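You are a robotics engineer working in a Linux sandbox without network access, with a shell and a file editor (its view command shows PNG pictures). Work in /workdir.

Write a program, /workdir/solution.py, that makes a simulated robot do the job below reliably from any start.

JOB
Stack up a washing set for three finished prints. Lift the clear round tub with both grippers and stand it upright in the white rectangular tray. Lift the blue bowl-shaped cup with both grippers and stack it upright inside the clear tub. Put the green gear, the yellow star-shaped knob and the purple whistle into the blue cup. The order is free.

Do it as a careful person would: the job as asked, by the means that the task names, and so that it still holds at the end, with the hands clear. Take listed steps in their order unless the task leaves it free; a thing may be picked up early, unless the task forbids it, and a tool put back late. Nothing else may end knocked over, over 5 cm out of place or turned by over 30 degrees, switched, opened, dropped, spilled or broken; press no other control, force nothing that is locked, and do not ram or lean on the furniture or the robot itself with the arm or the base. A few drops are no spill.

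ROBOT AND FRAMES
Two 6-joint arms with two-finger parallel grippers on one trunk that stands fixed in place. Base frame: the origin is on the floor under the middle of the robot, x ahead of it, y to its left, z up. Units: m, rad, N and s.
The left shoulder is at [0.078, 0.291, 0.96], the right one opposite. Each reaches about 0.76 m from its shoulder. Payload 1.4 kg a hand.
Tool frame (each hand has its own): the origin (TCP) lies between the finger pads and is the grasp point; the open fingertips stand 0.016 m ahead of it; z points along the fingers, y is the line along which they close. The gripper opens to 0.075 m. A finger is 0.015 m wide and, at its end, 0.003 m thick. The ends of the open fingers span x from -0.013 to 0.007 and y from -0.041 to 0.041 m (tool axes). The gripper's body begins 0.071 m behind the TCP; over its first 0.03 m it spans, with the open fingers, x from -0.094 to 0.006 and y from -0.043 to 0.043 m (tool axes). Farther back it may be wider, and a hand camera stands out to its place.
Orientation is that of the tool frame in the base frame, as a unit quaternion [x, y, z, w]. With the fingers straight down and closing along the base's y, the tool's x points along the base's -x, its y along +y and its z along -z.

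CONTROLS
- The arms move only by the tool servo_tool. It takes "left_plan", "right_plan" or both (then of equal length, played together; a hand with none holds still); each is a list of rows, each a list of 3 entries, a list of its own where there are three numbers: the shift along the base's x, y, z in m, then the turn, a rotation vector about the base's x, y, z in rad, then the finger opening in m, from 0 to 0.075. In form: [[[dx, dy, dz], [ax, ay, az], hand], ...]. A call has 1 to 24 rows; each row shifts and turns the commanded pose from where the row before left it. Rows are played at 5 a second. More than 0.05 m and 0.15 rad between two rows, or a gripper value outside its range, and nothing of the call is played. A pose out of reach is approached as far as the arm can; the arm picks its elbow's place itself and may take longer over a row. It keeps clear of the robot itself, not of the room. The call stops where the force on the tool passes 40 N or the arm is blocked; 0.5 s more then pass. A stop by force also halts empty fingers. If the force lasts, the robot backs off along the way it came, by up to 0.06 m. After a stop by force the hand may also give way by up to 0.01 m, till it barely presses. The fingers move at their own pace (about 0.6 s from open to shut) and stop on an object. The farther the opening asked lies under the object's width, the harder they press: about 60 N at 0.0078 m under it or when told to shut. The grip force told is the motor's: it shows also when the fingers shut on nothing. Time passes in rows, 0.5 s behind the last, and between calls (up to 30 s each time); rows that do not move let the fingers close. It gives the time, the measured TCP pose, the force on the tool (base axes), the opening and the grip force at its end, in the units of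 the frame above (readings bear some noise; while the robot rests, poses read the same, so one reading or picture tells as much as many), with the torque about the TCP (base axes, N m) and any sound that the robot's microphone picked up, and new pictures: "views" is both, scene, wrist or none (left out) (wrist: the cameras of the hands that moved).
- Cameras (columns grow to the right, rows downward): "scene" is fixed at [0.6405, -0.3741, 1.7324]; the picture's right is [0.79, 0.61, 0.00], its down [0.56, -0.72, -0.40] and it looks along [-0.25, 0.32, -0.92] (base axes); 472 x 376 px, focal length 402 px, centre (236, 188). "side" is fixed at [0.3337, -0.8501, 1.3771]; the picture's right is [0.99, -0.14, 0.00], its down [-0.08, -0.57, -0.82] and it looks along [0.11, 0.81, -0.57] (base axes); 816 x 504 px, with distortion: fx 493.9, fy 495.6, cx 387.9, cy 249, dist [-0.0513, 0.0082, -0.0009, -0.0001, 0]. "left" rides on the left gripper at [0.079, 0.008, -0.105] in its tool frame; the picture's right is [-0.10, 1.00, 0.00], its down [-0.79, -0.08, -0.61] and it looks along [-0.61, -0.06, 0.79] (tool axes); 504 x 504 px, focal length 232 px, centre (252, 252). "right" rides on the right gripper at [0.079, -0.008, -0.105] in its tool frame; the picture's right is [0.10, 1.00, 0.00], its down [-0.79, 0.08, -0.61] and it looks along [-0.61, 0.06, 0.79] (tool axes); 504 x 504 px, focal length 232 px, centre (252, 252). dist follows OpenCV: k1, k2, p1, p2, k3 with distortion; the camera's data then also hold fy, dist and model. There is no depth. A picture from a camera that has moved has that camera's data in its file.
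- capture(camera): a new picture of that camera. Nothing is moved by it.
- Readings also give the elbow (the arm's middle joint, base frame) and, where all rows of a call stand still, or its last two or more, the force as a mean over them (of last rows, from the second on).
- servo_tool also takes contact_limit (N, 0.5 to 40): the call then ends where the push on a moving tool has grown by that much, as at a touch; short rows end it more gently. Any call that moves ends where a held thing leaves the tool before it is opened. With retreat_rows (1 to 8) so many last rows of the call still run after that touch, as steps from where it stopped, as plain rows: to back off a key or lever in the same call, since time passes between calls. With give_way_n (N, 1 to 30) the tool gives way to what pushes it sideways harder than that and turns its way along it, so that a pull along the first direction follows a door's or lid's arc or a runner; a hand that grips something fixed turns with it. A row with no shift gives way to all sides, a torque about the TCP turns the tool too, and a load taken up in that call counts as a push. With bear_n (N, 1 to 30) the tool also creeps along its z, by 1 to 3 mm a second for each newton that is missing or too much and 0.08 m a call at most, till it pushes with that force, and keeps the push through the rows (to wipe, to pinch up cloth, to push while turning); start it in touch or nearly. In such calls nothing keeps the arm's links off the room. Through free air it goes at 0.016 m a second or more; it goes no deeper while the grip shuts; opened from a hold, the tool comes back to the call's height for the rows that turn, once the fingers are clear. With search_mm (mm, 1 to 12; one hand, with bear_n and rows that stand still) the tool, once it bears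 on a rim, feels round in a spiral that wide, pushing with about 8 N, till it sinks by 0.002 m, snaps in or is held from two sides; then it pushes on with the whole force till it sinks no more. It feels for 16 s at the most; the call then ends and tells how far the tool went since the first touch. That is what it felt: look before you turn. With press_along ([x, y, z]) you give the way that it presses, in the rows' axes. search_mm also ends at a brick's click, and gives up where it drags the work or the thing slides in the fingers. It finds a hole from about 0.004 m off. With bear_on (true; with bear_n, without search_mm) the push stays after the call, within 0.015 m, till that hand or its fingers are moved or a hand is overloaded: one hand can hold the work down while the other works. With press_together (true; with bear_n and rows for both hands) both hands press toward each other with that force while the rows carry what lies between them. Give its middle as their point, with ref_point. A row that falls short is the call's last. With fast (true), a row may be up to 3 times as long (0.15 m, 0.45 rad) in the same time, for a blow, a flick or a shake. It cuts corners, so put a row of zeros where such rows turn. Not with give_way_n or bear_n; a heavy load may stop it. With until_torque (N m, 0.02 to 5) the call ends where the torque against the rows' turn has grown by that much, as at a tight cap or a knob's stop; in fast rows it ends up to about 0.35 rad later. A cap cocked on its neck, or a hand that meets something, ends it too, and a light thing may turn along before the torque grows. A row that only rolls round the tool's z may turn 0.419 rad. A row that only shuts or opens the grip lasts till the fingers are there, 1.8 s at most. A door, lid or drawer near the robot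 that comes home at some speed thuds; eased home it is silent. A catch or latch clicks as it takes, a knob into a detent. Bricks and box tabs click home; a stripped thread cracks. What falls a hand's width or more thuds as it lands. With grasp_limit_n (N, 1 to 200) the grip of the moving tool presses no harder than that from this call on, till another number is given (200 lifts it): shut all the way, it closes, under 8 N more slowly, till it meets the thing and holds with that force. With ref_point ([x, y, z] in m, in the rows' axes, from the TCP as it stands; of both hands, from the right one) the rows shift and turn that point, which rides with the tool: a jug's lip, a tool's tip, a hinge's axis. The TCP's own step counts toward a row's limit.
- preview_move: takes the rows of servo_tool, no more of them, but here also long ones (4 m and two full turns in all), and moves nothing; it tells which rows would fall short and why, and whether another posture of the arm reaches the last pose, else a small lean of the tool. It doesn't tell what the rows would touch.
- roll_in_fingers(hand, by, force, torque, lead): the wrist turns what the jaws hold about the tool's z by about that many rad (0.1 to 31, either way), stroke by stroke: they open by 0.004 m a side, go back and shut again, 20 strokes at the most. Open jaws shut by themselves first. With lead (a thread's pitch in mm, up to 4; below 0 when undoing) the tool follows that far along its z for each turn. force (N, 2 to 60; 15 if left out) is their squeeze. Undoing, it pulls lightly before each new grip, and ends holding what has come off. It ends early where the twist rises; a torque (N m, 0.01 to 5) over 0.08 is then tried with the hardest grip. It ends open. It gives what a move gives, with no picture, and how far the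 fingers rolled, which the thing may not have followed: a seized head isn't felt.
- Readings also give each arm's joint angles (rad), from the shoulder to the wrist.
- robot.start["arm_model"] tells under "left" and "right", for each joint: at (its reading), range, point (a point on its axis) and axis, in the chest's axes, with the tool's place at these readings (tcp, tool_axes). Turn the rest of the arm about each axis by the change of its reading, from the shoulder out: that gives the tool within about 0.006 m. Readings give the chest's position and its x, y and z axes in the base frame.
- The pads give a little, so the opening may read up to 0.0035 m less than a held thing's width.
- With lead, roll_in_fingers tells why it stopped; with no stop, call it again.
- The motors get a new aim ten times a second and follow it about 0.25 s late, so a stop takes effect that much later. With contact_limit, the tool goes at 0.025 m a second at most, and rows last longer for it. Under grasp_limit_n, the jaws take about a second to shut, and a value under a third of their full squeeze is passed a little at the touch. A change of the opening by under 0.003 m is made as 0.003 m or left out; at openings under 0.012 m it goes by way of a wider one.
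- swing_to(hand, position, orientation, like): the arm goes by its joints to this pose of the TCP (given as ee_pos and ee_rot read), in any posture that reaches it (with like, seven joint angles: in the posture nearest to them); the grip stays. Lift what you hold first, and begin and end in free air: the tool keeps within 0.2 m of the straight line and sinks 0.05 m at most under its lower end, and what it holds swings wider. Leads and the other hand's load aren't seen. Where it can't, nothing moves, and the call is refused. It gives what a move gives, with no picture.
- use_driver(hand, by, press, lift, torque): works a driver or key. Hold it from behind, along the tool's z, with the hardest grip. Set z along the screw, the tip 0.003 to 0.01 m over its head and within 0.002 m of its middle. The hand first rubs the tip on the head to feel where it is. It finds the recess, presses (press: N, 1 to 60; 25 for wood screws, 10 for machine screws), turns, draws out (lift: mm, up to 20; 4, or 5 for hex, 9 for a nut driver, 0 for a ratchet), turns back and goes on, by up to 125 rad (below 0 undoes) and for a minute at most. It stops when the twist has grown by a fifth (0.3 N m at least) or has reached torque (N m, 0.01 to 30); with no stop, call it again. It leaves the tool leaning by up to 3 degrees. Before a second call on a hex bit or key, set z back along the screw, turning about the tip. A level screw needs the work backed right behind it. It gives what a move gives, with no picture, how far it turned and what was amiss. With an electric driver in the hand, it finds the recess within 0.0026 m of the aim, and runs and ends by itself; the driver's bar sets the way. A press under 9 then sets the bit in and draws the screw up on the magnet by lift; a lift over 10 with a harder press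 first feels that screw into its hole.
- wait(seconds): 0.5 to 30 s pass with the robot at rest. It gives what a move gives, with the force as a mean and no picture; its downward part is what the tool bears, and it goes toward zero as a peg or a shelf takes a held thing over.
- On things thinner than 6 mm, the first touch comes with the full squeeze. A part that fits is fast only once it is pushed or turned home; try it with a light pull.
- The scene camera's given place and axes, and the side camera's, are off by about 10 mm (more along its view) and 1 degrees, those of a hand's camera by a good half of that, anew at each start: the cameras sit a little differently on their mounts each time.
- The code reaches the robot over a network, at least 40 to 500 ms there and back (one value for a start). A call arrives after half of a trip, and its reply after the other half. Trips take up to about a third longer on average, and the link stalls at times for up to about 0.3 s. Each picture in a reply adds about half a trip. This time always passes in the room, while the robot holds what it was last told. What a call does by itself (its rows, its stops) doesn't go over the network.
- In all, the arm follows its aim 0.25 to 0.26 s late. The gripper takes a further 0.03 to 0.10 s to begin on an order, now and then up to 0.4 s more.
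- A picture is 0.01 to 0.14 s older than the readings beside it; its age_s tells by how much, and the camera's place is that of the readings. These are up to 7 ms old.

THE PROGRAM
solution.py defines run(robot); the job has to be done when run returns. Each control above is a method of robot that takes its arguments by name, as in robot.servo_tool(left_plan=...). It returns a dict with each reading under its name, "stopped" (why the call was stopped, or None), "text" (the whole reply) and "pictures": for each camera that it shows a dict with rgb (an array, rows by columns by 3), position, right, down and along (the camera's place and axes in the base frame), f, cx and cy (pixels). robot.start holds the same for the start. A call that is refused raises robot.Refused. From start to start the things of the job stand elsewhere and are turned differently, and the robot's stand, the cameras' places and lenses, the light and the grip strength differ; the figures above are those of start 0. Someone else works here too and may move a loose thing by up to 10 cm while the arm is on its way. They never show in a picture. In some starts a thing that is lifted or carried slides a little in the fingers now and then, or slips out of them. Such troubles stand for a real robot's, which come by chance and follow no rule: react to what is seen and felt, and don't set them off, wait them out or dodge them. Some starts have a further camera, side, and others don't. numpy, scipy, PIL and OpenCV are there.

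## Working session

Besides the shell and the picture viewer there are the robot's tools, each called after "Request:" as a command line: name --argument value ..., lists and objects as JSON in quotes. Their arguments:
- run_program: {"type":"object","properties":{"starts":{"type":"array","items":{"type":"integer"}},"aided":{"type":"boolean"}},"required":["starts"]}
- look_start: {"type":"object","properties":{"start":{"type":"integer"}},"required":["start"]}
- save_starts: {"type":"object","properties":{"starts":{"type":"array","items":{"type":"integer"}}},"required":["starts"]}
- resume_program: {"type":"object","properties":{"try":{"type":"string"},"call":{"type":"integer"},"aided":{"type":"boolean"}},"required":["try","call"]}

Start 0 reads:
time_s: 0.0
left_ee_pos: [0.2923, 0.1586, 1.0018]
left_ee_rot: [0.002, 1.0, -0.004, -0.001]
left_force: [-0.5, -0.4, -0.2]
left_moment: [0.0, -0.01, 0.01]
left_finger_gap: 0.0749
left_grasp_force: 0.1
left_joint angles: [0.469, 0.147, 0.0, 1.583, 1.41, 1.564, 0.466]
left_elbow: [0.1121, 0.274, 1.2209]
right_ee_pos: [0.3093, -0.1213, 1.0021]
right_ee_rot: [-0.002, 1.0, 0.005, -0.001]
right_force: [-0.3, -0.1, -0.2]
right_moment: [0.02, 0.02, 0.03]
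right_finger_gap: 0.0749
right_grasp_force: 0.0
right_joint angles: [0.543, 0.278, 0.0, 1.421, 1.44, 1.56, 0.539]
right_elbow: [0.1389, -0.2521, 1.2139]
chest position: [-0.0, 0.0, 0.9601]
chest axes: [[1.0, 0.0, 0.0], [0.0, 1.0, 0.0], [0.0, 0.0, 1.0]]
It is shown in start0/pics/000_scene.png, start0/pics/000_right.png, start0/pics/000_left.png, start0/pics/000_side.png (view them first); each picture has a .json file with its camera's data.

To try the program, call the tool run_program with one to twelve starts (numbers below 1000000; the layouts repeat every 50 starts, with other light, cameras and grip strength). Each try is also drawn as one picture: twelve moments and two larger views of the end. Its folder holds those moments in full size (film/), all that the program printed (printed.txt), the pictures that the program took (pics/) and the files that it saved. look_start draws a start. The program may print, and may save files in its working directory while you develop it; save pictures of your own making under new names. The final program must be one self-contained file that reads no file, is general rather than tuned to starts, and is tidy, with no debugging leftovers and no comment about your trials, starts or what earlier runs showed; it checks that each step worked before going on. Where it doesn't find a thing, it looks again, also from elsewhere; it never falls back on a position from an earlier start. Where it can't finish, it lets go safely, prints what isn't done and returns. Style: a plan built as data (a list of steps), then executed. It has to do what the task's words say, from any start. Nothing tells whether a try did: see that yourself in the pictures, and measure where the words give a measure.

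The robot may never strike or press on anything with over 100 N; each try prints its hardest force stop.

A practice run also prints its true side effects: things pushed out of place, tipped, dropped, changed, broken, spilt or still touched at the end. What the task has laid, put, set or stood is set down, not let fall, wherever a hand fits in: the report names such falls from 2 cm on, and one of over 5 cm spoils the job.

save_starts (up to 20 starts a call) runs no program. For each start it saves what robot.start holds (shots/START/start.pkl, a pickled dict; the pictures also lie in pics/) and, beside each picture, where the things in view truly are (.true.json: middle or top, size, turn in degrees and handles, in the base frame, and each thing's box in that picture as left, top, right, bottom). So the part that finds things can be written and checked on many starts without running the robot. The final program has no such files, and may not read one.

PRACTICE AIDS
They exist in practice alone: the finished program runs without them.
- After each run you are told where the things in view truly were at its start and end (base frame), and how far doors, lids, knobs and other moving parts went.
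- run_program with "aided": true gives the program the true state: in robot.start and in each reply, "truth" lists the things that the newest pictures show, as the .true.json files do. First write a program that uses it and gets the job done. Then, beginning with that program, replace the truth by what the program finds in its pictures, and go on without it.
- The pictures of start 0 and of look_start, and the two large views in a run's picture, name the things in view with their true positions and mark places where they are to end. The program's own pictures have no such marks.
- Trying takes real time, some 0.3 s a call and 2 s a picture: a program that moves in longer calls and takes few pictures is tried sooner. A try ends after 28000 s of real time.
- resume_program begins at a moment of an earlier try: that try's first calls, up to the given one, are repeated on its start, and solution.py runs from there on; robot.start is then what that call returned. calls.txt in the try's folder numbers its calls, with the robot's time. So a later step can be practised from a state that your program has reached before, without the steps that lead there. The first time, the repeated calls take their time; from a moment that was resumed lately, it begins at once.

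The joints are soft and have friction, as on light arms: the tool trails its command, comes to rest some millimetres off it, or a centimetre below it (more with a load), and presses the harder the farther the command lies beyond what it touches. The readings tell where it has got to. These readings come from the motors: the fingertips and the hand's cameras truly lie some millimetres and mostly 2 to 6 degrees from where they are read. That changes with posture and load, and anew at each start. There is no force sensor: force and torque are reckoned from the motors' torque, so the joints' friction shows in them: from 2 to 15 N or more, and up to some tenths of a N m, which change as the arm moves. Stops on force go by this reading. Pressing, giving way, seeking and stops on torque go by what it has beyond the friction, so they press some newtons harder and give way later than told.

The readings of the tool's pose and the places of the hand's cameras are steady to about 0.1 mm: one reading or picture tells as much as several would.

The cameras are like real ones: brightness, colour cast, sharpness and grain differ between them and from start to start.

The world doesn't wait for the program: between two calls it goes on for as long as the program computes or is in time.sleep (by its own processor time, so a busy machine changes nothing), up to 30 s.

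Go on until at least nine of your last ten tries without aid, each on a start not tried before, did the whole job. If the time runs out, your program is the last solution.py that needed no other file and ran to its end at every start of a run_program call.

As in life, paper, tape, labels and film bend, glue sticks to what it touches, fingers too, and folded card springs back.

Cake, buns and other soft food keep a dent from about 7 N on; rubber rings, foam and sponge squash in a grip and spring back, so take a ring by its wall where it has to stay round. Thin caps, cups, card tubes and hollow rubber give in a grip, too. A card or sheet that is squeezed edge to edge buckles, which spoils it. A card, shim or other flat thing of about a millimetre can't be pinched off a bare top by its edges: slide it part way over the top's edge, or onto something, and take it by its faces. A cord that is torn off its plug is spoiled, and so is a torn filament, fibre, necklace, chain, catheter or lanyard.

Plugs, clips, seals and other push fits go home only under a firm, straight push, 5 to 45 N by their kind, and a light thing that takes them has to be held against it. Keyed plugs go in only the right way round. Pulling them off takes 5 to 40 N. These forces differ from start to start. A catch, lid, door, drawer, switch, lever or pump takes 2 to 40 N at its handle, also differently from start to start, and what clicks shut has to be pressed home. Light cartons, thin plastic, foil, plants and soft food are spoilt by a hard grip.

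```bash
cd /workdir; ls -laR . | head -50; for f in start0/pics/*.json; do echo $f; cat $f; echo; done; nproc; free -g; python3 -c "import cv2, scipy, numpy, sys; print(cv2.__version__, scipy.__version__, numpy.__version__, sys.version)"
```

```text
.:
total 16
drwxr-xr-x  4 agent agent 4096 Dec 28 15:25 .
drwxr-xr-x 22 root  root  4096 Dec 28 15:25 ..
drwxr-xr-x  2 agent agent 4096 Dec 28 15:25 pics
drwxr-xr-x  3 agent agent 4096 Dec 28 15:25 start0

./pics:
total 8
drwxr-xr-x 2 agent agent 4096 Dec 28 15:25 .
drwxr-xr-x 4 agent agent 4096 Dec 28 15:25 ..

./start0:
total 12
drwxr-xr-x 3 agent agent 4096 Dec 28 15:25 .
drwxr-xr-x 4 agent agent 4096 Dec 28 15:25 ..
drwxr-xr-x 2 agent agent 4096 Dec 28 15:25 pics

./start0/pics:
total 1604
drwxr-xr-x 2 agent agent   4096 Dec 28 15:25 .
drwxr-xr-x 3 agent agent   4096 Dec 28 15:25 ..
-rw-r--r-- 1 agent agent    198 Jan  1  1970 000_left.json
-rw-r--r-- 1 agent agent 362582 Jan  1  1970 000_left.png
-rw-r--r-- 1 agent agent    199 Jan  1  1970 000_right.json
-rw-r--r-- 1 agent agent 364205 Jan  1  1970 000_right.png
-rw-r--r-- 1 agent agent    198 Jan  1  1970 000_scene.json
-rw-r--r-- 1 agent agent 282761 Jan  1  1970 000_scene.png
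-rw-r--r-- 1 agent agent    279 Jan  1  1970 000_side.json
-rw-r--r-- 1 agent agent 598574 Jan  1  1970 000_side.png
start0/pics/000_left.json
{"position": [0.2136, 0.1679, 1.1066], "right": [0.1014, 0.9948, -0.0072], "down": [0.7884, -0.076, 0.6105], "along": [0.6068, -0.0676, -0.792], "f": 231.6, "cx": 252.0, "cy": 252.0, "age_s": 0.087}
start0/pics/000_right.json
{"position": [0.2312, -0.1303, 1.1072], "right": [-0.1007, 0.9949, 0.0116], "down": [0.7882, 0.0726, 0.6112], "along": [0.6072, 0.0707, -0.7914], "f": 231.6, "cx": 252.0, "cy": 252.0, "age_s": 0.063}
start0/pics/000_scene.json
{"position": [0.6405, -0.3741, 1.7324], "right": [0.7914, 0.6114, 0.0], "down": [0.5599, -0.7247, -0.4017], "along": [-0.2456, 0.3179, -0.9158], "f": 401.8, "cx": 236.0, "cy": 188.0, "age_s": 0.077}
start0/pics/000_side.json
{"position": [0.3337, -0.8501, 1.3771], "right": [0.9907, -0.1361, 0.0], "down": [-0.0778, -0.5667, -0.8202], "along": [0.1116, 0.8126, -0.5721], "f": 493.9, "cx": 387.9, "cy": 249.0, "fy": 495.6, "dist": [-0.0513, 0.0082, -0.0009, -0.0001, 0], "model": "radial", "age_s": 0.095}
2
               total        used        free      shared  buff/cache   available
Mem:               3           0           3           0           0           3
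Swap:              0           0           0
4.12.0 1.16.1 2.3.5 3.13.15 (main, Aug  5 2026, 12:25:43) [GCC 15.3.0]
```

View /workdir/start0/pics/000_scene.png

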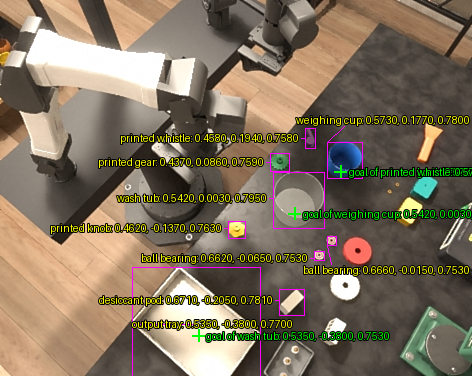

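View /workdir/start0/pics/000_side.png

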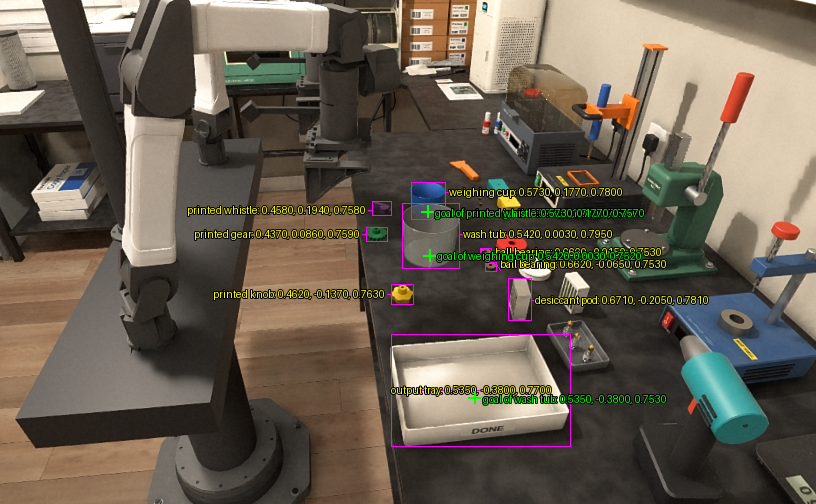

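View /workdir/start0/pics/000_left.png

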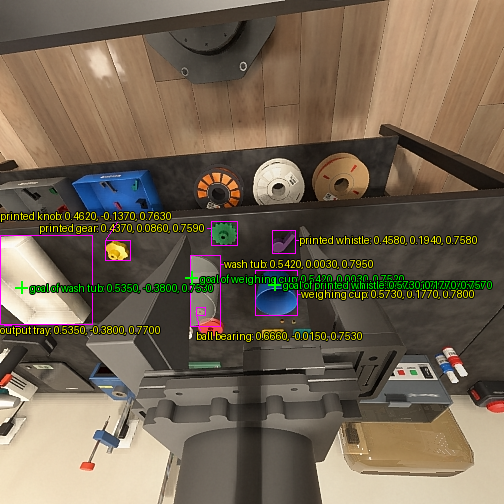

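View /workdir/start0/pics/000_right.png

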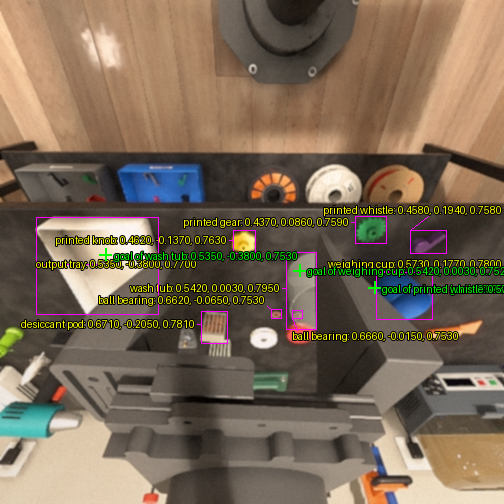

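Request:
save_starts --starts '[0,1,2,3,4,5,6,7,8,9,10,11,12,13,14,15,16,17,18,19]'

```text
shots/0: start.pkl, pics/000_scene.true.json, pics/000_right.true.json, pics/000_left.true.json, pics/000_side.true.json
shots/1: start.pkl, pics/000_scene.true.json, pics/000_right.true.json, pics/000_left.true.json, pics/000_side.true.json
shots/2: start.pkl, pics/000_scene.true.json, pics/000_right.true.json, pics/000_left.true.json, pics/000_side.true.json
shots/3: start.pkl, pics/000_scene.true.json, pics/000_right.true.json, pics/000_left.true.json, pics/000_side.true.json
shots/4: start.pkl, pics/000_scene.true.json, pics/000_right.true.json, pics/000_left.true.json, pics/000_side.true.json
shots/5: start.pkl, pics/000_scene.true.json, pics/000_right.true.json, pics/000_left.true.json, pics/000_side.true.json
shots/6: start.pkl, pics/000_scene.true.json, pics/000_right.true.json, pics/000_left.true.json, pics/000_side.true.json
shots/7: start.pkl, pics/000_scene.true.json, pics/000_right.true.json, pics/000_left.true.json, pics/000_side.true.json
shots/8: start.pkl, pics/000_scene.true.json, pics/000_right.true.json, pics/000_left.true.json, pics/000_side.true.json
shots/9: start.pkl, pics/000_scene.true.json, pics/000_right.true.json, pics/000_left.true.json, pics/000_side.true.json
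shots/10: start.pkl, pics/000_scene.true.json, pics/000_right.true.json, pics/000_left.true.json, pics/000_side.true.json
shots/11: start.pkl, pics/000_scene.true.json, pics/000_right.true.json, pics/000_left.true.json, pics/000_side.true.json
shots/12: start.pkl, pics/000_scene.true.json, pics/000_right.true.json, pics/000_left.true.json, pics/000_side.true.json
shots/13: start.pkl, pics/000_scene.true.json, pics/000_right.true.json, pics/000_left.true.json, pics/000_side.true.json
shots/14: start.pkl, pics/000_scene.true.json, pics/000_right.true.json, pics/000_left.true.json, pics/000_side.true.json
shots/15: start.pkl, pics/000_scene.true.json, pics/000_right.true.json, pics/000_left.true.json, pics/000_side.true.json
shots/16: start.pkl, pics/000_scene.true.json, pics/000_right.true.json, pics/000_left.true.json, pics/000_side.true.json
shots/17: start.pkl, pics/000_scene.true.json, pics/000_right.true.json, pics/000_left.true.json, pics/000_side.true.json
shots/18: start.pkl, pics/000_scene.true.json, pics/000_right.true.json, pics/000_left.true.json, pics/000_side.true.json
shots/19: start.pkl, pics/000_scene.true.json, pics/000_right.true.json, pics/000_left.true.json, pics/000_side.true.json
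```

```bash
cd /workdir; ls -R shots/0 shots/1; cat shots/0/pics/000_scene.true.json; echo; python3 -c "
import pickle
d=pickle.load(open('shots/0/start.pkl','rb'))
for k,v in d.items():
    if k=='pictures':
        for c,p in v.items(): print(c,{a:(b if a!='rgb' else b.shape) for a,b in p.items()})
    else: print(k,repr(v))
"
```

```text
shots/0:
pics
start.pkl

shots/0/pics:
000_left.json
000_left.png
000_left.true.json
000_right.json
000_right.png
000_right.true.json
000_scene.json
000_scene.png
000_scene.true.json
000_side.json
000_side.png
000_side.true.json

shots/1:
pics
start.pkl

shots/1/pics:
000_left.json
000_left.png
000_left.true.json
000_right.json
000_right.png
000_right.true.json
000_scene.json
000_scene.png
000_scene.true.json
000_side.json
000_side.png
000_side.true.json
{"time_s": 0.0, "things": [{"name": "wash tub", "centre": [0.542, 0.003, 0.795], "size": [0.12, 0.117, 0.09], "yaw": -92.0, "tilt": 0, "foot_top_z": [0.75, 0.84], "box": [273, 172, 324, 228]}, {"name": "done output tray", "top": [0.535, -0.38, 0.753], "size": [0.23, 0.15], "yaw": -1.0}, {"name": "weighing cup", "centre": [0.573, 0.177, 0.78], "size": [0.084, 0.082, 0.06], "yaw": -165.0, "tilt": 0, "foot_top_z": [0.75, 0.81], "box": [327, 142, 362, 178]}, {"name": "wash tub", "top": [0.542, 0.003, 0.752], "size": [0.08, 0.08], "yaw": -92.0}, {"name": "printed gear", "centre": [0.437, 0.086, 0.759], "size": [0.05, 0.05, 0.018], "yaw": 88.0, "tilt": 0, "foot_top_z": [0.75, 0.768], "box": [270, 153, 289, 171]}, {"name": "printed knob", "centre": [0.462, -0.137, 0.763], "size": [0.041, 0.041, 0.026], "yaw": -32.0, "tilt": 0, "foot_top_z": [0.75, 0.776], "box": [228, 221, 245, 238]}, {"name": "printed whistle", "centre": [0.458, 0.194, 0.758], "size": [0.05, 0.024, 0.016], "yaw": -35.0, "tilt":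 0, "foot_top_z": [0.75, 0.766], "box": [305, 128, 315, 148]}, {"name": "output tray", "centre": [0.535, -0.38, 0.77], "size": [0.24, 0.16, 0.04], "yaw": -1.0, "tilt": 0, "foot_top_z": [0.75, 0.79], "box": [132, 267, 260, 376]}, {"name": "desiccant pod", "centre": [0.671, -0.205, 0.781], "size": [0.048, 0.024, 0.062], "yaw": 80.0, "tilt": 0, "foot_top_z": [0.75, 0.812], "box": [279, 289, 304, 315]}, {"name": "ball bearing", "centre": [0.662, -0.065, 0.753], "size": [0.022, 0.022, 0.007], "yaw": 0.0, "tilt": 0, "foot_top_z": [0.75, 0.757], "box": [314, 251, 324, 260]}, {"name": "ball bearing", "centre": [0.666, -0.015, 0.753], "size": [0.022, 0.022, 0.007], "yaw": 0.0, "tilt": 0, "foot_top_z": [0.75, 0.757], "box": [327, 236, 336, 245]}]}
stopped None
text 'time_s: 0.0\nleft_ee_pos: [0.2923, 0.1586, 1.0018]\nleft_ee_rot: [0.002, 1.0, -0.004, -0.001]\nleft_force: [-0.5, -0.4, -0.2]\nleft_moment: [0.0, -0.01, 0.01]\nleft_finger_gap: 0.0749\nleft_grasp_force: 0.1\nleft_joint angles: [0.469, 0.147, 0.0, 1.583, 1.41, 1.564, 0.466]\nleft_elbow: [0.1121, 0.274, 1.2209]\nright_ee_pos: [0.3093, -0.1213, 1.0021]\nright_ee_rot: [-0.002, 1.0, 0.005, -0.001]\nright_force: [-0.3, -0.1, -0.2]\nright_moment: [0.02, 0.02, 0.03]\nright_finger_gap: 0.0749\nright_grasp_force: 0.0\nright_joint angles: [0.543, 0.278, 0.0, 1.421, 1.44, 1.56, 0.539]\nright_elbow: [0.1389, -0.2521, 1.2139]\nchest position: [-0.0, 0.0, 0.9601]\nchest axes: [[1.0, 0.0, 0.0], [0.0, 1.0, 0.0], [0.0, 0.0, 1.0]]'
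time_s 0.0
left_ee_pos [0.2923, 0.1586, 1.0018]
left_ee_rot [0.002, 1.0, -0.004, -0.001]
left_force [-0.5, -0.4, -0.2]
left_moment [0.0, -0.01, 0.01]
left_finger_gap 0.0749
left_grasp_force 0.1
left_joint angles [0.469, 0.147, 0.0, 1.583, 1.41, 1.564, 0.466]
left_elbow [0.1121, 0.274, 1.2209]
right_ee_pos [0.3093, -0.1213, 1.0021]
right_ee_rot [-0.002, 1.0, 0.005, -0.001]
right_force [-0.3, -0.1, -0.2]
right_moment [0.02, 0.02, 0.03]
right_finger_gap 0.0749
right_grasp_force 0.0
right_joint angles [0.543, 0.278, 0.0, 1.421, 1.44, 1.56, 0.539]
right_elbow [0.1389, -0.2521, 1.2139]
chest position [-0.0, 0.0, 0.9601]
chest axes [[1.0, 0.0, 0.0], [0.0, 1.0, 0.0], [0.0, 0.0, 1.0]]
scene {'position': array([ 0.6405, -0.3741,  1.7324]), 'right': array([0.7914, 0.6114, 0.    ]), 'down': array([ 0.5599, -0.7247, -0.4017]), 'along': array([-0.2456,  0.3179, -0.9158]), 'f': 401.8, 'cx': 236.0, 'cy': 188.0, 'age_s': 0.077, 'rgb': (376, 472, 3)}
right {'position': array([ 0.2312, -0.1303,  1.1072]), 'right': array([-0.1007,  0.9949,  0.0116]), 'down': array([0.7882, 0.0726, 0.6112]), 'along': array([ 0.6072,  0.0707, -0.7914]), 'f': 231.6, 'cx': 252.0, 'cy': 252.0, 'age_s': 0.063, 'rgb': (504, 504, 3)}
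left {'position': array([0.2136, 0.1679, 1.1066]), 'right': array([ 0.1014,  0.9948, -0.0072]), 'down': array([ 0.7884, -0.076 ,  0.6105]), 'along': array([ 0.6068, -0.0676, -0.792 ]), 'f': 231.6, 'cx': 252.0, 'cy': 252.0, 'age_s': 0.087, 'rgb': (504, 504, 3)}
side {'position': array([ 0.3337, -0.8501,  1.3771]), 'right': array([ 0.9907, -0.1361,  0.    ]), 'down': array([-0.0778, -0.5667, -0.8202]), 'along': array([ 0.1116,  0.8126, -0.5721]), 'f': 493.9, 'cx': 387.9, 'cy': 249.0, 'fy': 495.6, 'dist': array([-0.0513,  0.0082, -0.0009, -0.0001,  0.    ]), 'model': 'radial', 'age_s': 0.095, 'rgb': (504, 816, 3)}
arm_model {'left': {'at': [0.4688, 0.14626, 0.0, 1.58249, 1.41075, 1.56294, 0.46583], 'range': [[-2.58309, 3.01942], [-1.53589, 2.05949], [0.0, 0.0], [0.03491, 3.05433], [-1.53589, 1.53589], [0.03491, 3.10669], [-2.05949, 2.05949]], 'point': [[0.06, 0.3, -0.0409], [0.0778, 0.2909, 0.0], [0.0778, 0.2909, 0.0], [0.1122, 0.2736, 0.2612], [0.3364, 0.16, 0.2819], [0.3718, 0.1421, 0.208], [0.3365, 0.1596, 0.1726]], 'axis': [[0.0, 0.0, -1.0], [0.4518, 0.8921, 0.0], [0.0, 0.0, 0.0], [0.4518, 0.8921, 0.0], [0.4518, 0.8921, 0.0], [0.8921, -0.4518, 0.002], [0.0017, 0.0079, 1.0]], 'slides': [False, False, False, False, False, False, False], 'tcp': [0.2923, 0.1588, 0.0417], 'tool_axes': [[-1.0, 0.003, 0.0017], [0.0029, 1.0, -0.0079], [-0.0017, -0.0079, -1.0]]}, 'right': {'at': [0.54262, 0.27681, 0.0, 1.4214, 1.4392, 1.56102, 0.53843], 'range': [[-2.58309, 3.01942], [-1.53589, 2.05949], [0.0, 0.0], [0.03491, 3.05433], [-1.53589, 1.53589], [0.03491, 3.10669], [-2.05949, 2.05949]], 'point': [[0.06, -0.3, -0.0409], [0.0771, -0.2897, 0.0], [0.0771, -0.2897, 0.0], [0.1389, -0.2524, 0.254], [0.3535, -0.123, 0.2823], [0.3876, -0.1024, 0.2085], [0.3538, -0.1225, 0.173]], 'axis': [[0.0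, 0.0, 1.0], [-0.5164, 0.8564, 0.0], [0.0, 0.0, 0.0], [-0.5164, 0.8564, 0.0], [-0.5164, 0.8564, 0.0], [-0.8564, -0.5164, -0.0042], [-0.0015, 0.0105, -0.9999]], 'slides': [False, False, False, False, False, False, False], 'tcp': [0.3096, -0.1213, 0.0421], 'tool_axes': [[-1.0, -0.0042, 0.0014], [-0.0042, 0.9999, 0.0105], [-0.0015, 0.0105, -0.9999]]}}
```

```bash
cd /workdir; cat > tab.py <<'E'
import json,glob,pickle,sys,os
import numpy as np
for s in sorted(int(x) for x in os.listdir('shots')):
    th={}
    for f in glob.glob(f'shots/{s}/pics/*.true.json'):
        for t in json.load(open(f))['things']:
            if 'centre' in t: th[t['name']+(str(t['centre']) if 'bear' in t['name'] else '')]=t
    d=pickle.load(open(f'shots/{s}/start.pkl','rb'))
    print(s, list(d['pictures']), 'L',d['left_ee_pos'],'R',d['right_ee_pos'],d['chest position'], 'scene',d['pictures']['scene']['position'],d['pictures']['scene']['f'],d['pictures']['scene']['rgb'].shape)
    for k in sorted(th): print('    ',k[:22].ljust(22),th[k]['centre'],th[k]['size'],th[k]['yaw'],th[k]['foot_top_z'])
E
python3 tab.py
```

```text
0 ['scene', 'right', 'left', 'side'] L [0.2923, 0.1586, 1.0018] R [0.3093, -0.1213, 1.0021] [-0.0, 0.0, 0.9601] scene [ 0.6405 -0.3741  1.7324] 401.8 (376, 472, 3)
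     ball bearing[0.662, -0 [0.662, -0.065, 0.753] [0.022, 0.022, 0.007] 0.0 [0.75, 0.757]
     ball bearing[0.666, -0 [0.666, -0.015, 0.753] [0.022, 0.022, 0.007] 0.0 [0.75, 0.757]
     desiccant pod          [0.671, -0.205, 0.781] [0.048, 0.024, 0.062] 80.0 [0.75, 0.812]
     output tray            [0.535, -0.38, 0.77] [0.24, 0.16, 0.04] -1.0 [0.75, 0.79]
     printed gear           [0.437, 0.086, 0.759] [0.05, 0.05, 0.018] 88.0 [0.75, 0.768]
     printed knob           [0.462, -0.137, 0.763] [0.041, 0.041, 0.026] -32.0 [0.75, 0.776]
     printed whistle        [0.458, 0.194, 0.758] [0.05, 0.024, 0.016] -35.0 [0.75, 0.766]
     wash tub               [0.542, 0.003, 0.795] [0.12, 0.117, 0.09] -92.0 [0.75, 0.84]
     weighing cup           [0.573, 0.177, 0.78] [0.084, 0.082, 0.06] -165.0 [0.75, 0.81]
1 ['scene', 'right', 'left', 'side'] L [0.3289, 0.2201, 1.002] R [0.2597, -0.0869, 1.0013] [0.0, -0.0001, 0.9599] scene [ 0.4778 -0.1563  1.7857] 398.2 (376, 472, 3)
     printed gear           [0.705, 0.237, 0.759] [0.05, 0.05, 0.018] 54.0 [0.75, 0.768]
     printed knob           [0.607, -0.002, 0.763] [0.041, 0.041, 0.026] -123.0 [0.75, 0.776]
     printed whistle        [0.566, 0.1, 0.758] [0.05, 0.024, 0.016] 146.0 [0.75, 0.766]
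     wash tub               [0.73, 0.003, 0.795] [0.12, 0.117, 0.09] -102.0 [0.75, 0.84]
     weighing cup           [0.8, 0.173, 0.78] [0.084, 0.082, 0.06] -86.0 [0.75, 0.81]
2 ['scene', 'right', 'left', 'side'] L [0.2944, 0.1567, 1.0016] R [0.2565, -0.098, 1.0244] [0.0002, -0.0, 0.9601] scene [ 0.5544 -0.2178  1.7484] 453.6 (376, 472, 3)
     output tray            [0.547, -0.234, 0.77] [0.24, 0.16, 0.04] 105.0 [0.75, 0.79]
     printed gear           [0.526, 0.063, 0.759] [0.05, 0.05, 0.018] 62.0 [0.75, 0.768]
     printed knob           [0.501, -0.01, 0.763] [0.041, 0.041, 0.026] 108.0 [0.75, 0.776]
     printed whistle        [0.559, 0.197, 0.758] [0.05, 0.024, 0.016] -124.0 [0.75, 0.766]
     wash tub               [0.697, 0.006, 0.795] [0.12, 0.117, 0.09] -176.0 [0.75, 0.84]
     weighing cup           [0.664, 0.175, 0.78] [0.084, 0.082, 0.06] 169.0 [0.75, 0.81]
3 ['scene', 'right', 'left', 'side'] L [0.2978, 0.1508, 1.0019] R [0.2832, -0.4329, 0.9998] [-0.0001, -0.0, 0.96] scene [ 0.4159 -0.2466  1.7753] 505.1 (376, 472, 3)
     hot air gun            [0.345, -0.465, 0.85] [0.074, 0.14, 0.2] 125.0 [0.75, 0.95]Traceback (most recent call last):
  File "/workdir/tab.py", line 10, in <module>
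    for k in sorted(th): print('    ',k[:22].ljust(22),th[k]['centre'],th[k]['size'],th[k]['yaw'],th[k]['foot_top_z'])
                                                                       ~~~~~^^^^^^^^
KeyError: 'size'
```

```bash
cd /workdir; cat > mont.py <<'E'
import sys,pickle,cv2,numpy as np
cam=sys.argv[1]; out=sys.argv[2]; cols=int(sys.argv[3]); ss=[int(x) for x in sys.argv[4:]]
ims=[]
for s in ss:
    d=pickle.load(open(f'shots/{s}/start.pkl','rb'))
    if cam not in d['pictures']: continue
    im=d['pictures'][cam]['rgb'][:,:,::-1].copy()
    cv2.putText(im,str(s),(5,20),0,0.7,(0,255,255),2)
    ims.append(im)
h=max(i.shape[0] for i in ims); w=max(i.shape[1] for i in ims)
rows=(len(ims)+cols-1)//cols
M=np.zeros((rows*h,cols*w,3),np.uint8)
for k,i in enumerate(ims): M[k//cols*h:k//cols*h+i.shape[0],k%cols*w:k%cols*w+i.shape[1]]=i
cv2.imwrite(out,M)
E
mkdir -p v; python3 mont.py scene v/scene_a.png 4 0 1 2 3 4 5 6 7 8 9 10 11; python3 mont.py left v/left_a.png 3 0 1 2 3 4 5
```

```text
(no output)
```

View /workdir/v/scene_a.png

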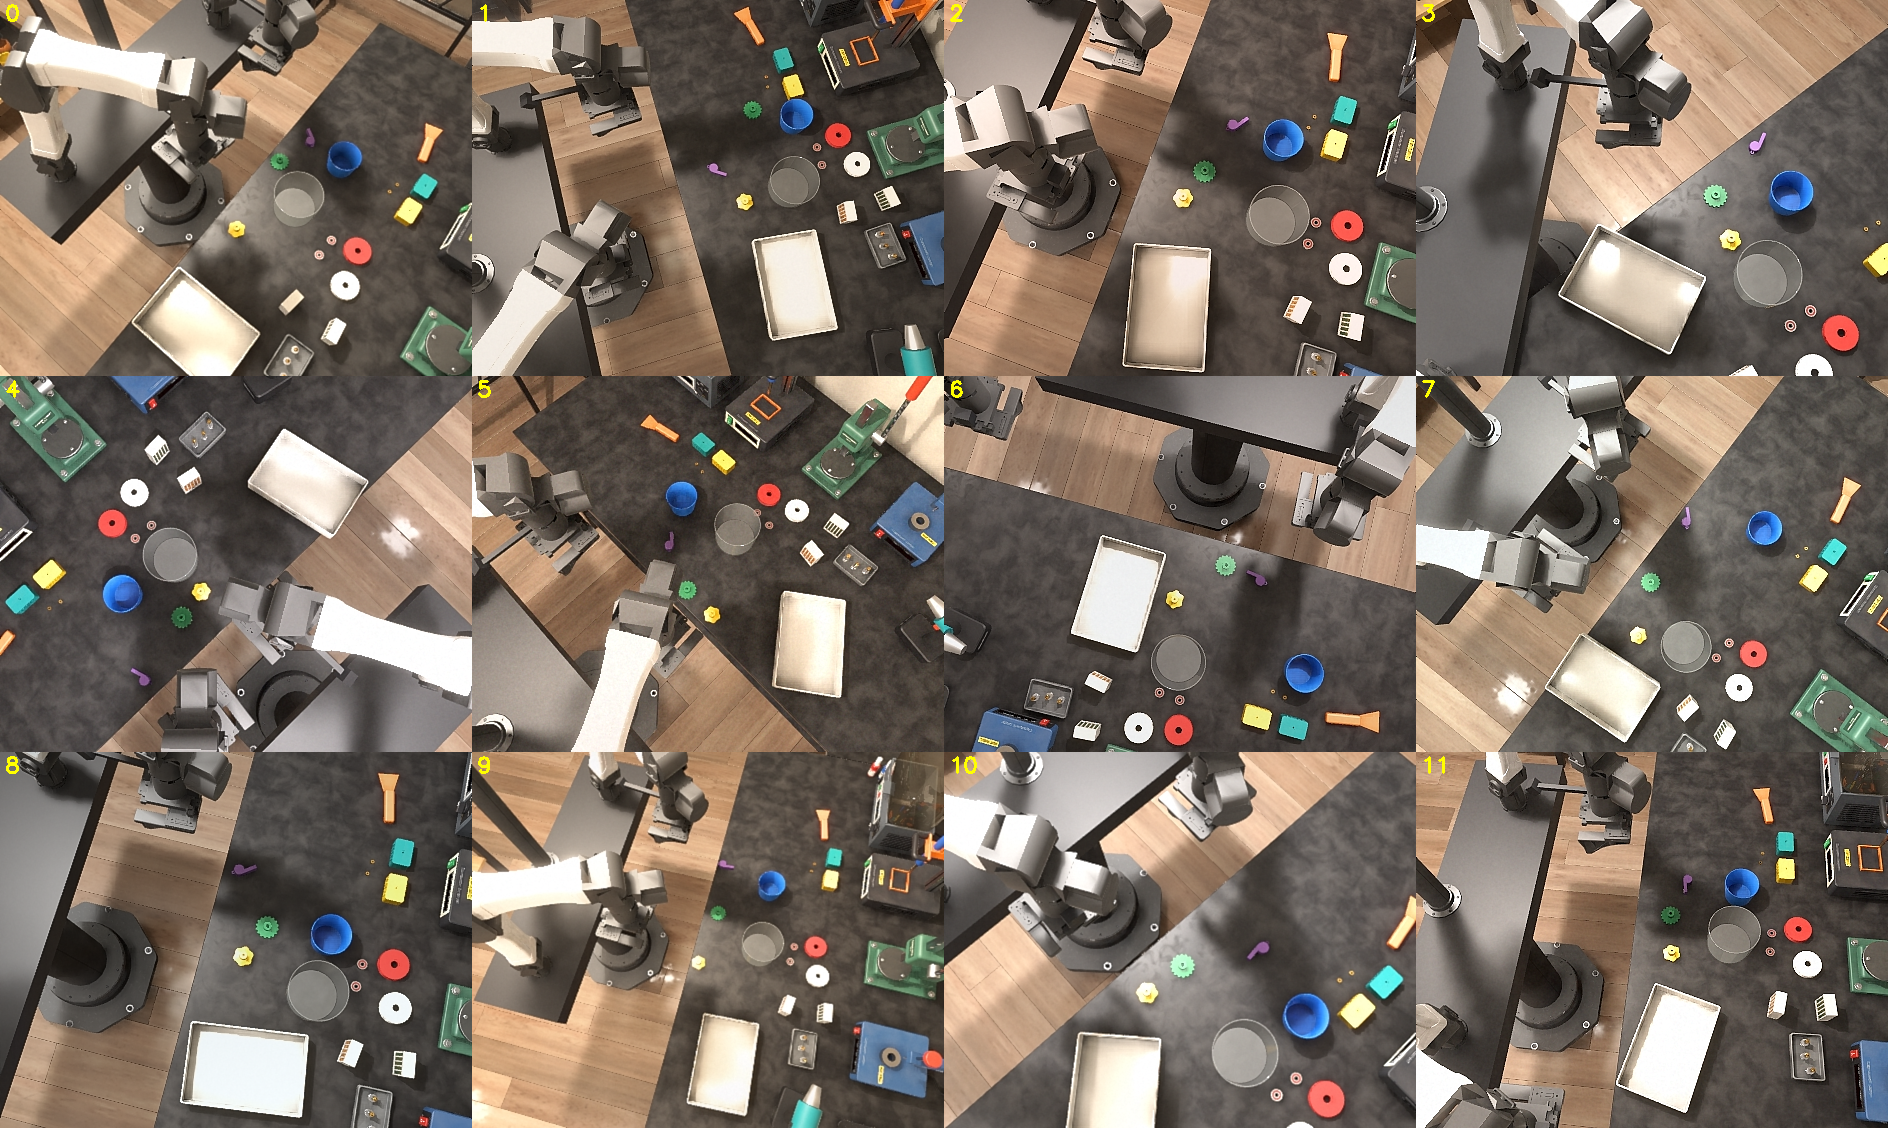

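```bash
cd /workdir; cat > tab.py <<'E'
import json,glob,pickle,sys,os
import numpy as np
main=['output tray','wash tub','weighing cup','printed gear','printed knob','printed whistle']
for s in sorted(int(x) for x in os.listdir('shots')):
    if len(sys.argv)>1 and s<int(sys.argv[1]): continue
    th={}
    for f in glob.glob(f'shots/{s}/pics/*.true.json'):
        for t in json.load(open(f))['things']:
            if 'centre' in t: th[t['name']]=t
    d=pickle.load(open(f'shots/{s}/start.pkl','rb'))
    print(s, 'side' in d['pictures'], ' '.join(f"{k.split()[-1]}({th[k]['centre'][0]:.3f},{th[k]['centre'][1]:.3f},{th[k].get('yaw')})" if k in th else k+':None' for k in main), [k for k in th if k not in main], set(str(th[k].get('size')) for k in main if k in th)-{'[0.12, 0.117, 0.09]','[0.084, 0.082, 0.06]','[0.05, 0.05, 0.018]','[0.041, 0.041, 0.026]','[0.05, 0.024, 0.016]','[0.24, 0.16, 0.04]'}, th['wash tub']['foot_top_z'])
E
python3 tab.py; cat shots/3/pics/000_right.true.json; echo;  cat shots/1/pics/000_scene.true.json
```

```text
0 True tray(0.535,-0.380,-1.0) tub(0.542,0.003,-92.0) cup(0.573,0.177,-165.0) gear(0.437,0.086,88.0) knob(0.462,-0.137,-32.0) whistle(0.458,0.194,-35.0) ['desiccant pod', 'ball bearing'] set() [0.75, 0.84]
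1 True output tray:None tub(0.730,0.003,-102.0) cup(0.800,0.173,-86.0) gear(0.705,0.237,54.0) knob(0.607,-0.002,-123.0) whistle(0.566,0.100,146.0) [] set() [0.75, 0.84]
2 True tray(0.547,-0.234,105.0) tub(0.697,0.006,-176.0) cup(0.664,0.175,169.0) gear(0.526,0.063,62.0) knob(0.501,-0.010,108.0) whistle(0.559,0.197,-124.0) [] set() [0.75, 0.84]
3 True tray(0.358,-0.088,160.0) tub(0.607,-0.041,-45.0) cup(0.652,0.135,52.0) gear(0.505,0.125,176.0) knob(0.542,0.033,-40.0) whistle(0.585,0.258,-109.0) ['hot air gun trigger', 'hot air gun', 'stringy tower', 'stringy rocket', 'spool scale tare button', 'hotend nozzle', 'nozzle cleaner plunger'] set() [0.75, 0.84]
4 True tray(0.511,-0.430,-167.0) tub(0.600,-0.076,0.0) cup(0.616,0.064,19.0) gear(0.488,0.007,96.0) knob(0.500,-0.068,-96.0) whistle(0.454,0.171,-162.0) [] set() [0.75, 0.84]
5 True tray(0.608,-0.357,36.0) tub(0.687,-0.021,99.0) cup(0.651,0.153,90.0) gear(0.485,-0.038,55.0) knob(0.485,-0.132,27.0) whistle(0.546,0.097,-130.0) [] set() [0.75, 0.84]
6 True output tray:None tub(0.702,0.058,-3.0) cup(0.654,0.337,0.0) gear(0.458,0.109,28.0) knob(0.569,0.012,-148.0) whistle(0.471,0.185,82.0) [] set() [0.75, 0.84]
7 True tray(0.563,-0.325,4.0) tub(0.662,-0.120,176.0) cup(0.649,0.233,98.0) gear(0.500,-0.046,-154.0) knob(0.557,-0.174,-72.0) whistle(0.470,0.146,-45.0) [] set() [0.75, 0.84]
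8 True output tray:None tub(0.703,-0.005,-178.0) cup(0.709,0.120,-106.0) gear(0.577,0.115,66.0) knob(0.542,0.039,-63.0) whistle(0.497,0.234,-143.0) [] set() [0.75, 0.84]
9 True output tray:None tub(0.650,-0.072,0.0) cup(0.642,0.134,62.0) gear(0.497,0.015,-139.0) knob(0.477,-0.160,18.0) whistle(0.484,0.192,-174.0) [] set() [0.75, 0.84]
10 True tray(0.582,-0.300,-47.0) tub(0.684,-0.064,-159.0) cup(0.716,0.074,171.0) gear(0.476,-0.026,-176.0) knob(0.469,-0.117,134.0) whistle(0.563,0.109,96.0) [] set() [0.75, 0.84]
11 True tray(0.514,-0.267,75.0) tub(0.640,0.000,0.0) cup(0.660,0.140,-66.0) gear(0.489,0.061,160.0) knob(0.500,-0.043,135.0) whistle(0.527,0.153,98.0) [] set() [0.75, 0.84]
12 True tray(0.528,-0.392,127.0) tub(0.604,-0.121,106.0) cup(0.593,0.121,-30.0) gear(0.427,0.101,-50.0) knob(0.424,-0.169,-50.0) whistle(0.569,0.011,-36.0) [] set() [0.75, 0.84]
13 True tray(0.507,-0.357,-24.0) tub(0.543,-0.112,-170.0) cup(0.560,0.241,-79.0) gear(0.482,0.018,-167.0) knob(0.421,-0.148,-140.0) whistle(0.564,0.062,-6.0) [] set() [0.75, 0.84]
14 True tray(0.556,-0.249,-179.0) tub(0.623,-0.070,-90.0) cup(0.551,0.208,124.0) gear(0.528,0.103,-138.0) knob(0.480,0.032,-169.0) whistle(0.627,0.098,-13.0) [] set() [0.75, 0.84]
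15 True tray(0.559,-0.227,8.0) tub(0.705,-0.028,177.0) cup(0.640,0.226,103.0) gear(0.493,0.002,49.0) knob(0.553,-0.086,120.0) whistle(0.511,0.080,154.0) [] set() [0.75, 0.84]
16 True tray(0.593,-0.263,168.0) tub(0.642,0.029,-178.0) cup(0.610,0.344,-92.0) gear(0.545,0.135,-96.0) knob(0.531,-0.073,-171.0) whistle(0.528,0.239,-148.0) [] set() [0.75, 0.84]
17 True tray(0.563,-0.255,-23.0) tub(0.659,0.066,-85.0) cup(0.530,0.337,165.0) gear(0.492,0.175,56.0) knob(0.522,-0.049,16.0) whistle(0.638,0.217,58.0) [] set() [0.75, 0.84]
18 True tray(0.512,-0.292,40.0) tub(0.663,-0.011,-2.0) cup(0.662,0.166,145.0) gear(0.450,0.114,176.0) knob(0.428,-0.039,-117.0) whistle(0.615,0.268,103.0) [] set() [0.75, 0.84]
19 True output tray:None tub(0.609,-0.112,-4.0) cup(0.618,0.126,97.0) gear(0.497,-0.096,-77.0) knob(0.462,-0.209,47.0) whistle(0.536,0.009,-112.0) [] set() [0.75, 0.84]
{"time_s": 0.0, "things": [{"name": "wash tub", "centre": [0.607, -0.041, 0.795], "size": [0.12, 0.117, 0.09], "yaw": -45.0, "tilt": 0, "foot_top_z": [0.75, 0.84], "box": [387, 285, 470, 351]}, {"name": "done output tray", "top": [0.358, -0.088, 0.753], "size": [0.23, 0.15], "yaw": 160.0}, {"name": "weighing cup", "centre": [0.652, 0.135, 0.78], "size": [0.084, 0.082, 0.06], "yaw": 52.0, "tilt": 0, "foot_top_z": [0.75, 0.81], "box": [457, 307, 504, 347]}, {"name": "wash tub", "top": [0.607, -0.041, 0.752], "size": [0.08, 0.08], "yaw": -45.0}, {"name": "printed gear", "centre": [0.505, 0.125, 0.759], "size": [0.05, 0.05, 0.018], "yaw": 176.0, "tilt": 0, "foot_top_z": [0.75, 0.768], "box": [498, 270, 504, 282]}, {"name": "printed knob", "centre": [0.542, 0.033, 0.763], "size": [0.041, 0.041, 0.026], "yaw": -40.0, "tilt": 0, "foot_top_z": [0.75, 0.776], "box": [449, 276, 474, 294]}, {"name": "printed whistle", "centre":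 [0.585, 0.258, 0.758], "size": [0.05, 0.024, 0.016], "yaw": -109.0, "tilt": 0, "foot_top_z": [0.75, 0.766]}, {"name": "hot air gun trigger", "centre": [0.347, -0.463, 0.875], "handles": [[0.352, -0.46, 0.875]], "moves": "slides", "axis": [-0.82, -0.57, 0.0], "now": -0.0, "shut_open": [0.0, 0.006]}, {"name": "hot air gun", "centre": [0.345, -0.465, 0.85], "size": [0.074, 0.14, 0.2], "yaw": 125.0, "tilt": 0, "foot_top_z": [0.75, 0.95], "handles": [[0.326, -0.478, 0.84]], "box": [147, 136, 261, 299]}, {"name": "stringy tower", "centre": [0.198, -0.551, 0.778], "size": [0.034, 0.032, 0.056], "yaw": -45.0, "tilt": 0, "foot_top_z": [0.75, 0.806], "box": [123, 45, 171, 83]}, {"name": "stringy rocket", "centre": [0.279, -0.626, 0.787], "size": [0.043, 0.037, 0.074], "yaw": -45.0, "tilt": 0, "foot_top_z": [0.75, 0.824], "box": [88, 125, 134, 158]}, {"name": "spool scale tare button", "centre": [0.353, -0.671, 0.769], "handles": [[0.353, -0.671, 0.771]], "moves": "slides", "axis": [0.0, 0.0, -1.0], "now": -0.0, "shut_open": [0.0, 0.002], "box": [88, 184, 102, 196]}, {"name": "output tray", "centre": [0.358, -0.088, 0.77], "size": [0.24, 0.16, 0.04], "yaw": 160.0, "tilt": 0, "foot_top_z": [0.75, 0.79], "box": [370, 106, 504, 279]}, {"name": "hotend nozzle", "centre": [0.533, -0.377, 0.772], "size": [0.016, 0.016, 0.036], "yaw": -42.0, "tilt": 0, "foot_top_z": [0.754, 0.79], "box": [269, 272, 277, 287]}, {"name": "nozzle cleaner plunger", "centre": [0.633, -0.491, 0.986], "handles": [[0.633, -0.491, 1.008]], "moves": "slides", "axis": [0.0, 0.0, -1.0], "now": -0.0, "shut_open": [0.0, 0.044]}, {"name": "hotend nozzle", "centre": [0.546, -0.348, 0.772], "size": [0.016, 0.016, 0.036], "yaw": -60.0, "tilt": 0, "foot_top_z": [0.754, 0.79], "box": [282, 277, 290, 292]}]}
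{"time_s": 0.0, "things": [{"name": "wash tub", "centre": [0.73, 0.003, 0.795], "size": [0.12, 0.117, 0.09], "yaw": -102.0, "tilt": 0, "foot_top_z": [0.75, 0.84], "box": [295, 156, 348, 208]}, {"name": "done output tray", "top": [0.658, -0.232, 0.753], "size": [0.23, 0.15], "yaw": 83.0}, {"name": "weighing cup", "centre": [0.8, 0.173, 0.78], "size": [0.084, 0.082, 0.06], "yaw": -86.0, "tilt": 0, "foot_top_z": [0.75, 0.81], "box": [308, 99, 341, 134]}, {"name": "wash tub", "top": [0.73, 0.003, 0.752], "size": [0.08, 0.08], "yaw": -102.0}, {"name": "printed gear", "centre": [0.705, 0.237, 0.759], "size": [0.05, 0.05, 0.018], "yaw": 54.0, "tilt": 0, "foot_top_z": [0.75, 0.768], "box": [271, 101, 290, 119]}, {"name": "printed knob", "centre": [0.607, -0.002, 0.763], "size": [0.041, 0.041, 0.026], "yaw": -123.0, "tilt": 0, "foot_top_z": [0.75, 0.776], "box": [265, 194, 281, 210]}, {"name": "printed whistle", "centre": [0.566, 0.1, 0.758], "size": [0.05, 0.024, 0.016], "yaw": 146.0, "tilt": 0, "foot_top_z": [0.75, 0.766], "box": [235, 163, 255, 177]}]}
```

View /workdir/v/left_a.png

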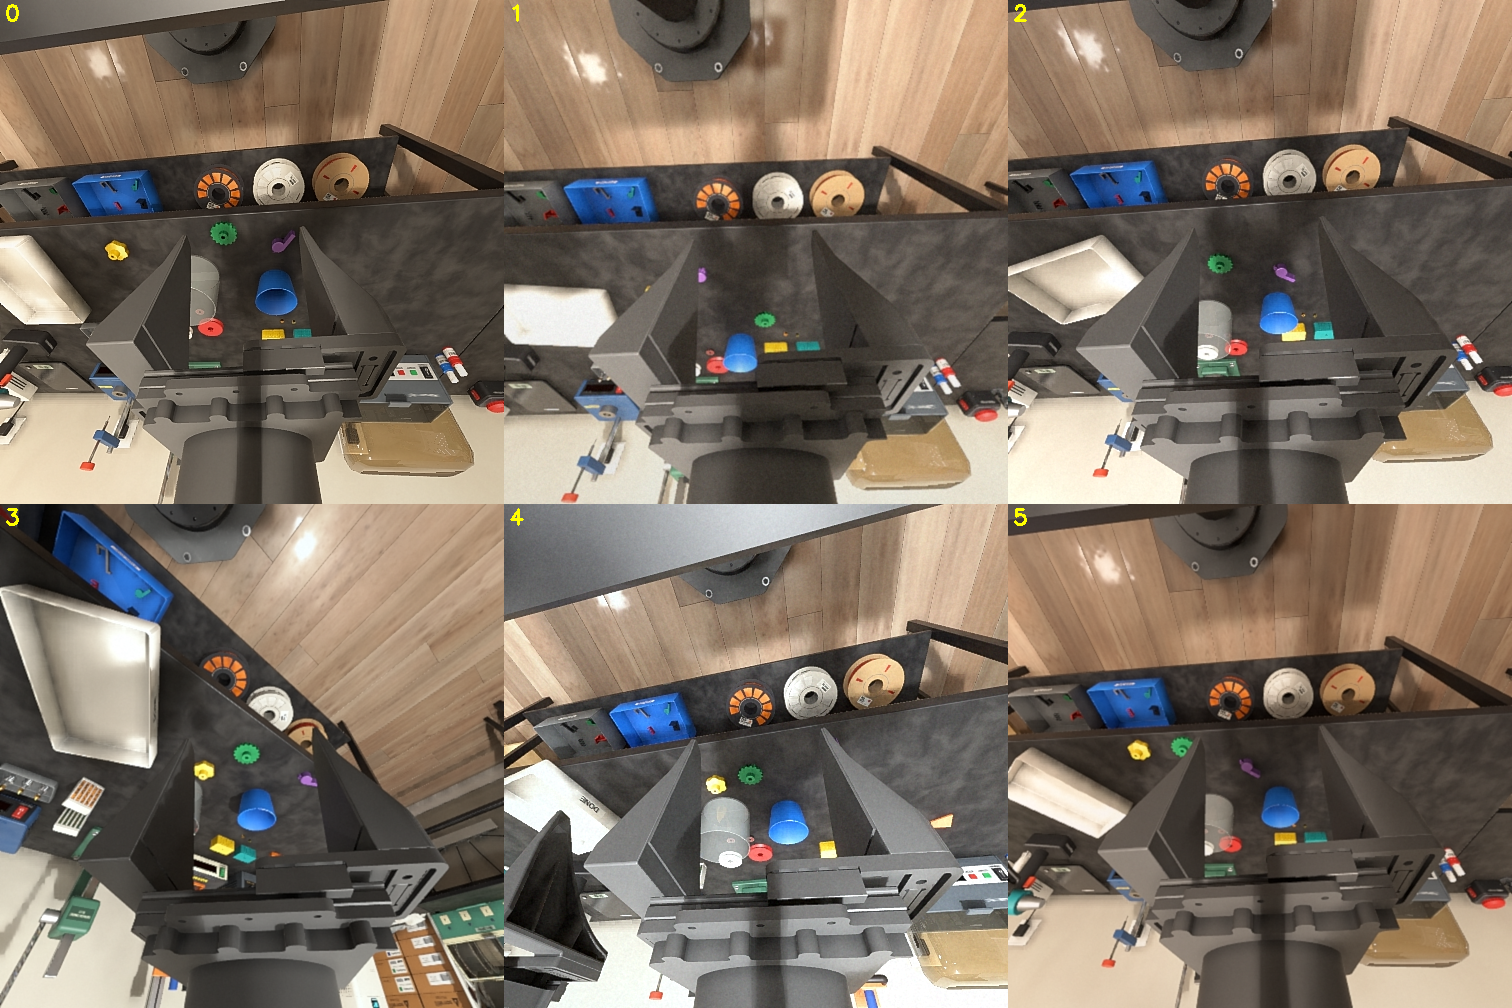

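```bash
cd /workdir; cat > crop.py <<'E'
import sys,cv2
f,x0,y0,x1,y1,s,out=sys.argv[1],*map(int,sys.argv[2:7]),sys.argv[7]
im=cv2.imread(f)[y0:y1,x0:x1]
cv2.imwrite(out,cv2.resize(im,None,fx=s,fy=s,interpolation=cv2.INTER_CUBIC))
E
python3 crop.py shots/0/pics/000_side.png 220 0 560 320 3 v/a.png
python3 - <<'E'
import pickle,numpy as np
np.set_printoptions(precision=5,suppress=True)
for s in [0,1,3]:
  d=pickle.load(open(f'/workdir/shots/{s}/start.pkl','rb'))
  for h in ['left','right']:
    m=d['arm_model'][h]
    P=np.array(m['point']);A=np.array(m['axis']);q=np.array(m['at'])
    T=np.array(m['tool_axes']);tcp=np.array(m['tcp'])
    n=A[1]; r=np.array([P[1][0]-P[0][0],P[1][1]-P[0][1],0]); off=np.linalg.norm(r); r=np.cross(n,[0,0,1])
    u=P[3]-P[1]; f=P[4]-P[3]
    ang=lambda v:np.arctan2(v@r,v[2])
    a5=A[5]; dd=np.cross(n,a5)
    # wrist point
    M=np.c_[A[5],-A[6]]; t=np.linalg.lstsq(M,P[6]-P[5],rcond=None)[0]; W=P[5]+t[0]*A[5]
    print(h,q,'off',off,'az',np.arctan2(r[1],r[0]),'L1',np.linalg.norm(u),ang(u)-q[1],'L2',np.linalg.norm(f),ang(f)-q[1]-q[3],'L3',np.linalg.norm(W-P[4]),ang(W-P[4])-q[1]-q[3]-q[4],(W-P[4])@n,'tcp',T@(tcp-W), T@A[6], T@A[5])
E
```

```text
left [0.4688  0.14626 0.      1.58249 1.41075 1.56294 0.46583] off 0.019991248085099635 az -0.46879067635491056 L1 0.2640228967343552 9.931030218759962e-05 L2 0.2521886000595586 -0.24012895538693346 L3 0.07397921069134081 -0.0005760482147321166 2.5130000000034923e-05 tcp [0.044   0.00005 0.16631] [ 0.00002  0.      -1.00007] [-0.89345 -0.44923  0.00005]
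right [0.54262 0.27681 0.      1.4214  1.4392  1.56102 0.53843] off 0.01996246477767712 az 0.5426145852344844 L1 0.26405781563892405 9.070252000670243e-05 L2 0.25218725185861396 -0.2398637328665867 L3 0.07396669528385158 -0.0008048338387569576 3.259999999996992e-05 tcp [ 0.04396 -0.00008  0.1663 ] [0.00006 0.00001 0.99991] [ 0.85856 -0.5128   0.00006]
left [0.25098 0.19216 0.      1.52612 1.41738 1.57359 0.25028] off 0.02003397114902585 az -0.25101758855122286 L1 0.26395170012712554 -0.00012312297557295904 L2 0.2522621850377103 -0.24037405309009974 L3 0.07403837893598073 0.0006156068153819749 2.393254035369883e-05 tcp [ 0.04397 -0.00006  0.16628] [-0.       0.0001  -1.00004] [-0.96881 -0.24771  0.00002]
right [0.72204 0.19879 0.      1.52053 1.42035 1.57568 0.71768] off 0.01998099096641605 az 0.7220001723453463 L1 0.26400094696799853 3.779621546926015e-05 L2 0.25223374080404076 -0.24023211769796782 L3 0.07397921694919125 -0.0001581282849039134 -3.1720000000013906e-05 tcp [0.04394 0.00001 0.16632] [ 0.00001 -0.00002  1.00003] [ 0.75342 -0.65759 -0.00002]
left [0.48991 0.18431 0.      1.53781 1.42192 1.57516 0.48555] off 0.019952944644838752 az -0.48985732625406164 L1 0.2639760974027762 0.00010573776555231063 L2 0.2522377648172454 -0.24024591393528905 L3 0.07400541764694459 -6.2836746149688025 1.949999999962683e-06 tcp [0.04404 0.00002 0.1663 ] [ 0.00008  0.      -1.00002] [-0.88447 -0.46663  0.00001]
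right [-0.45623  0.09687  0.       1.64567  1.39469  1.58162 -0.45431] off 0.020035967658189123 az -0.45626849427961846 L1 0.26403350166219436 -0.00017082195670418965 L2 0.25224087694106995 -0.23998563265469386 L3 0.07406658525270406 -0.0007954339280129563 -7.010000000001162e-05 tcp [0.04406 0.00008 0.16628] [-0.00002 -0.       0.99994] [ 0.89853  0.4389  -0.0001 ]
```

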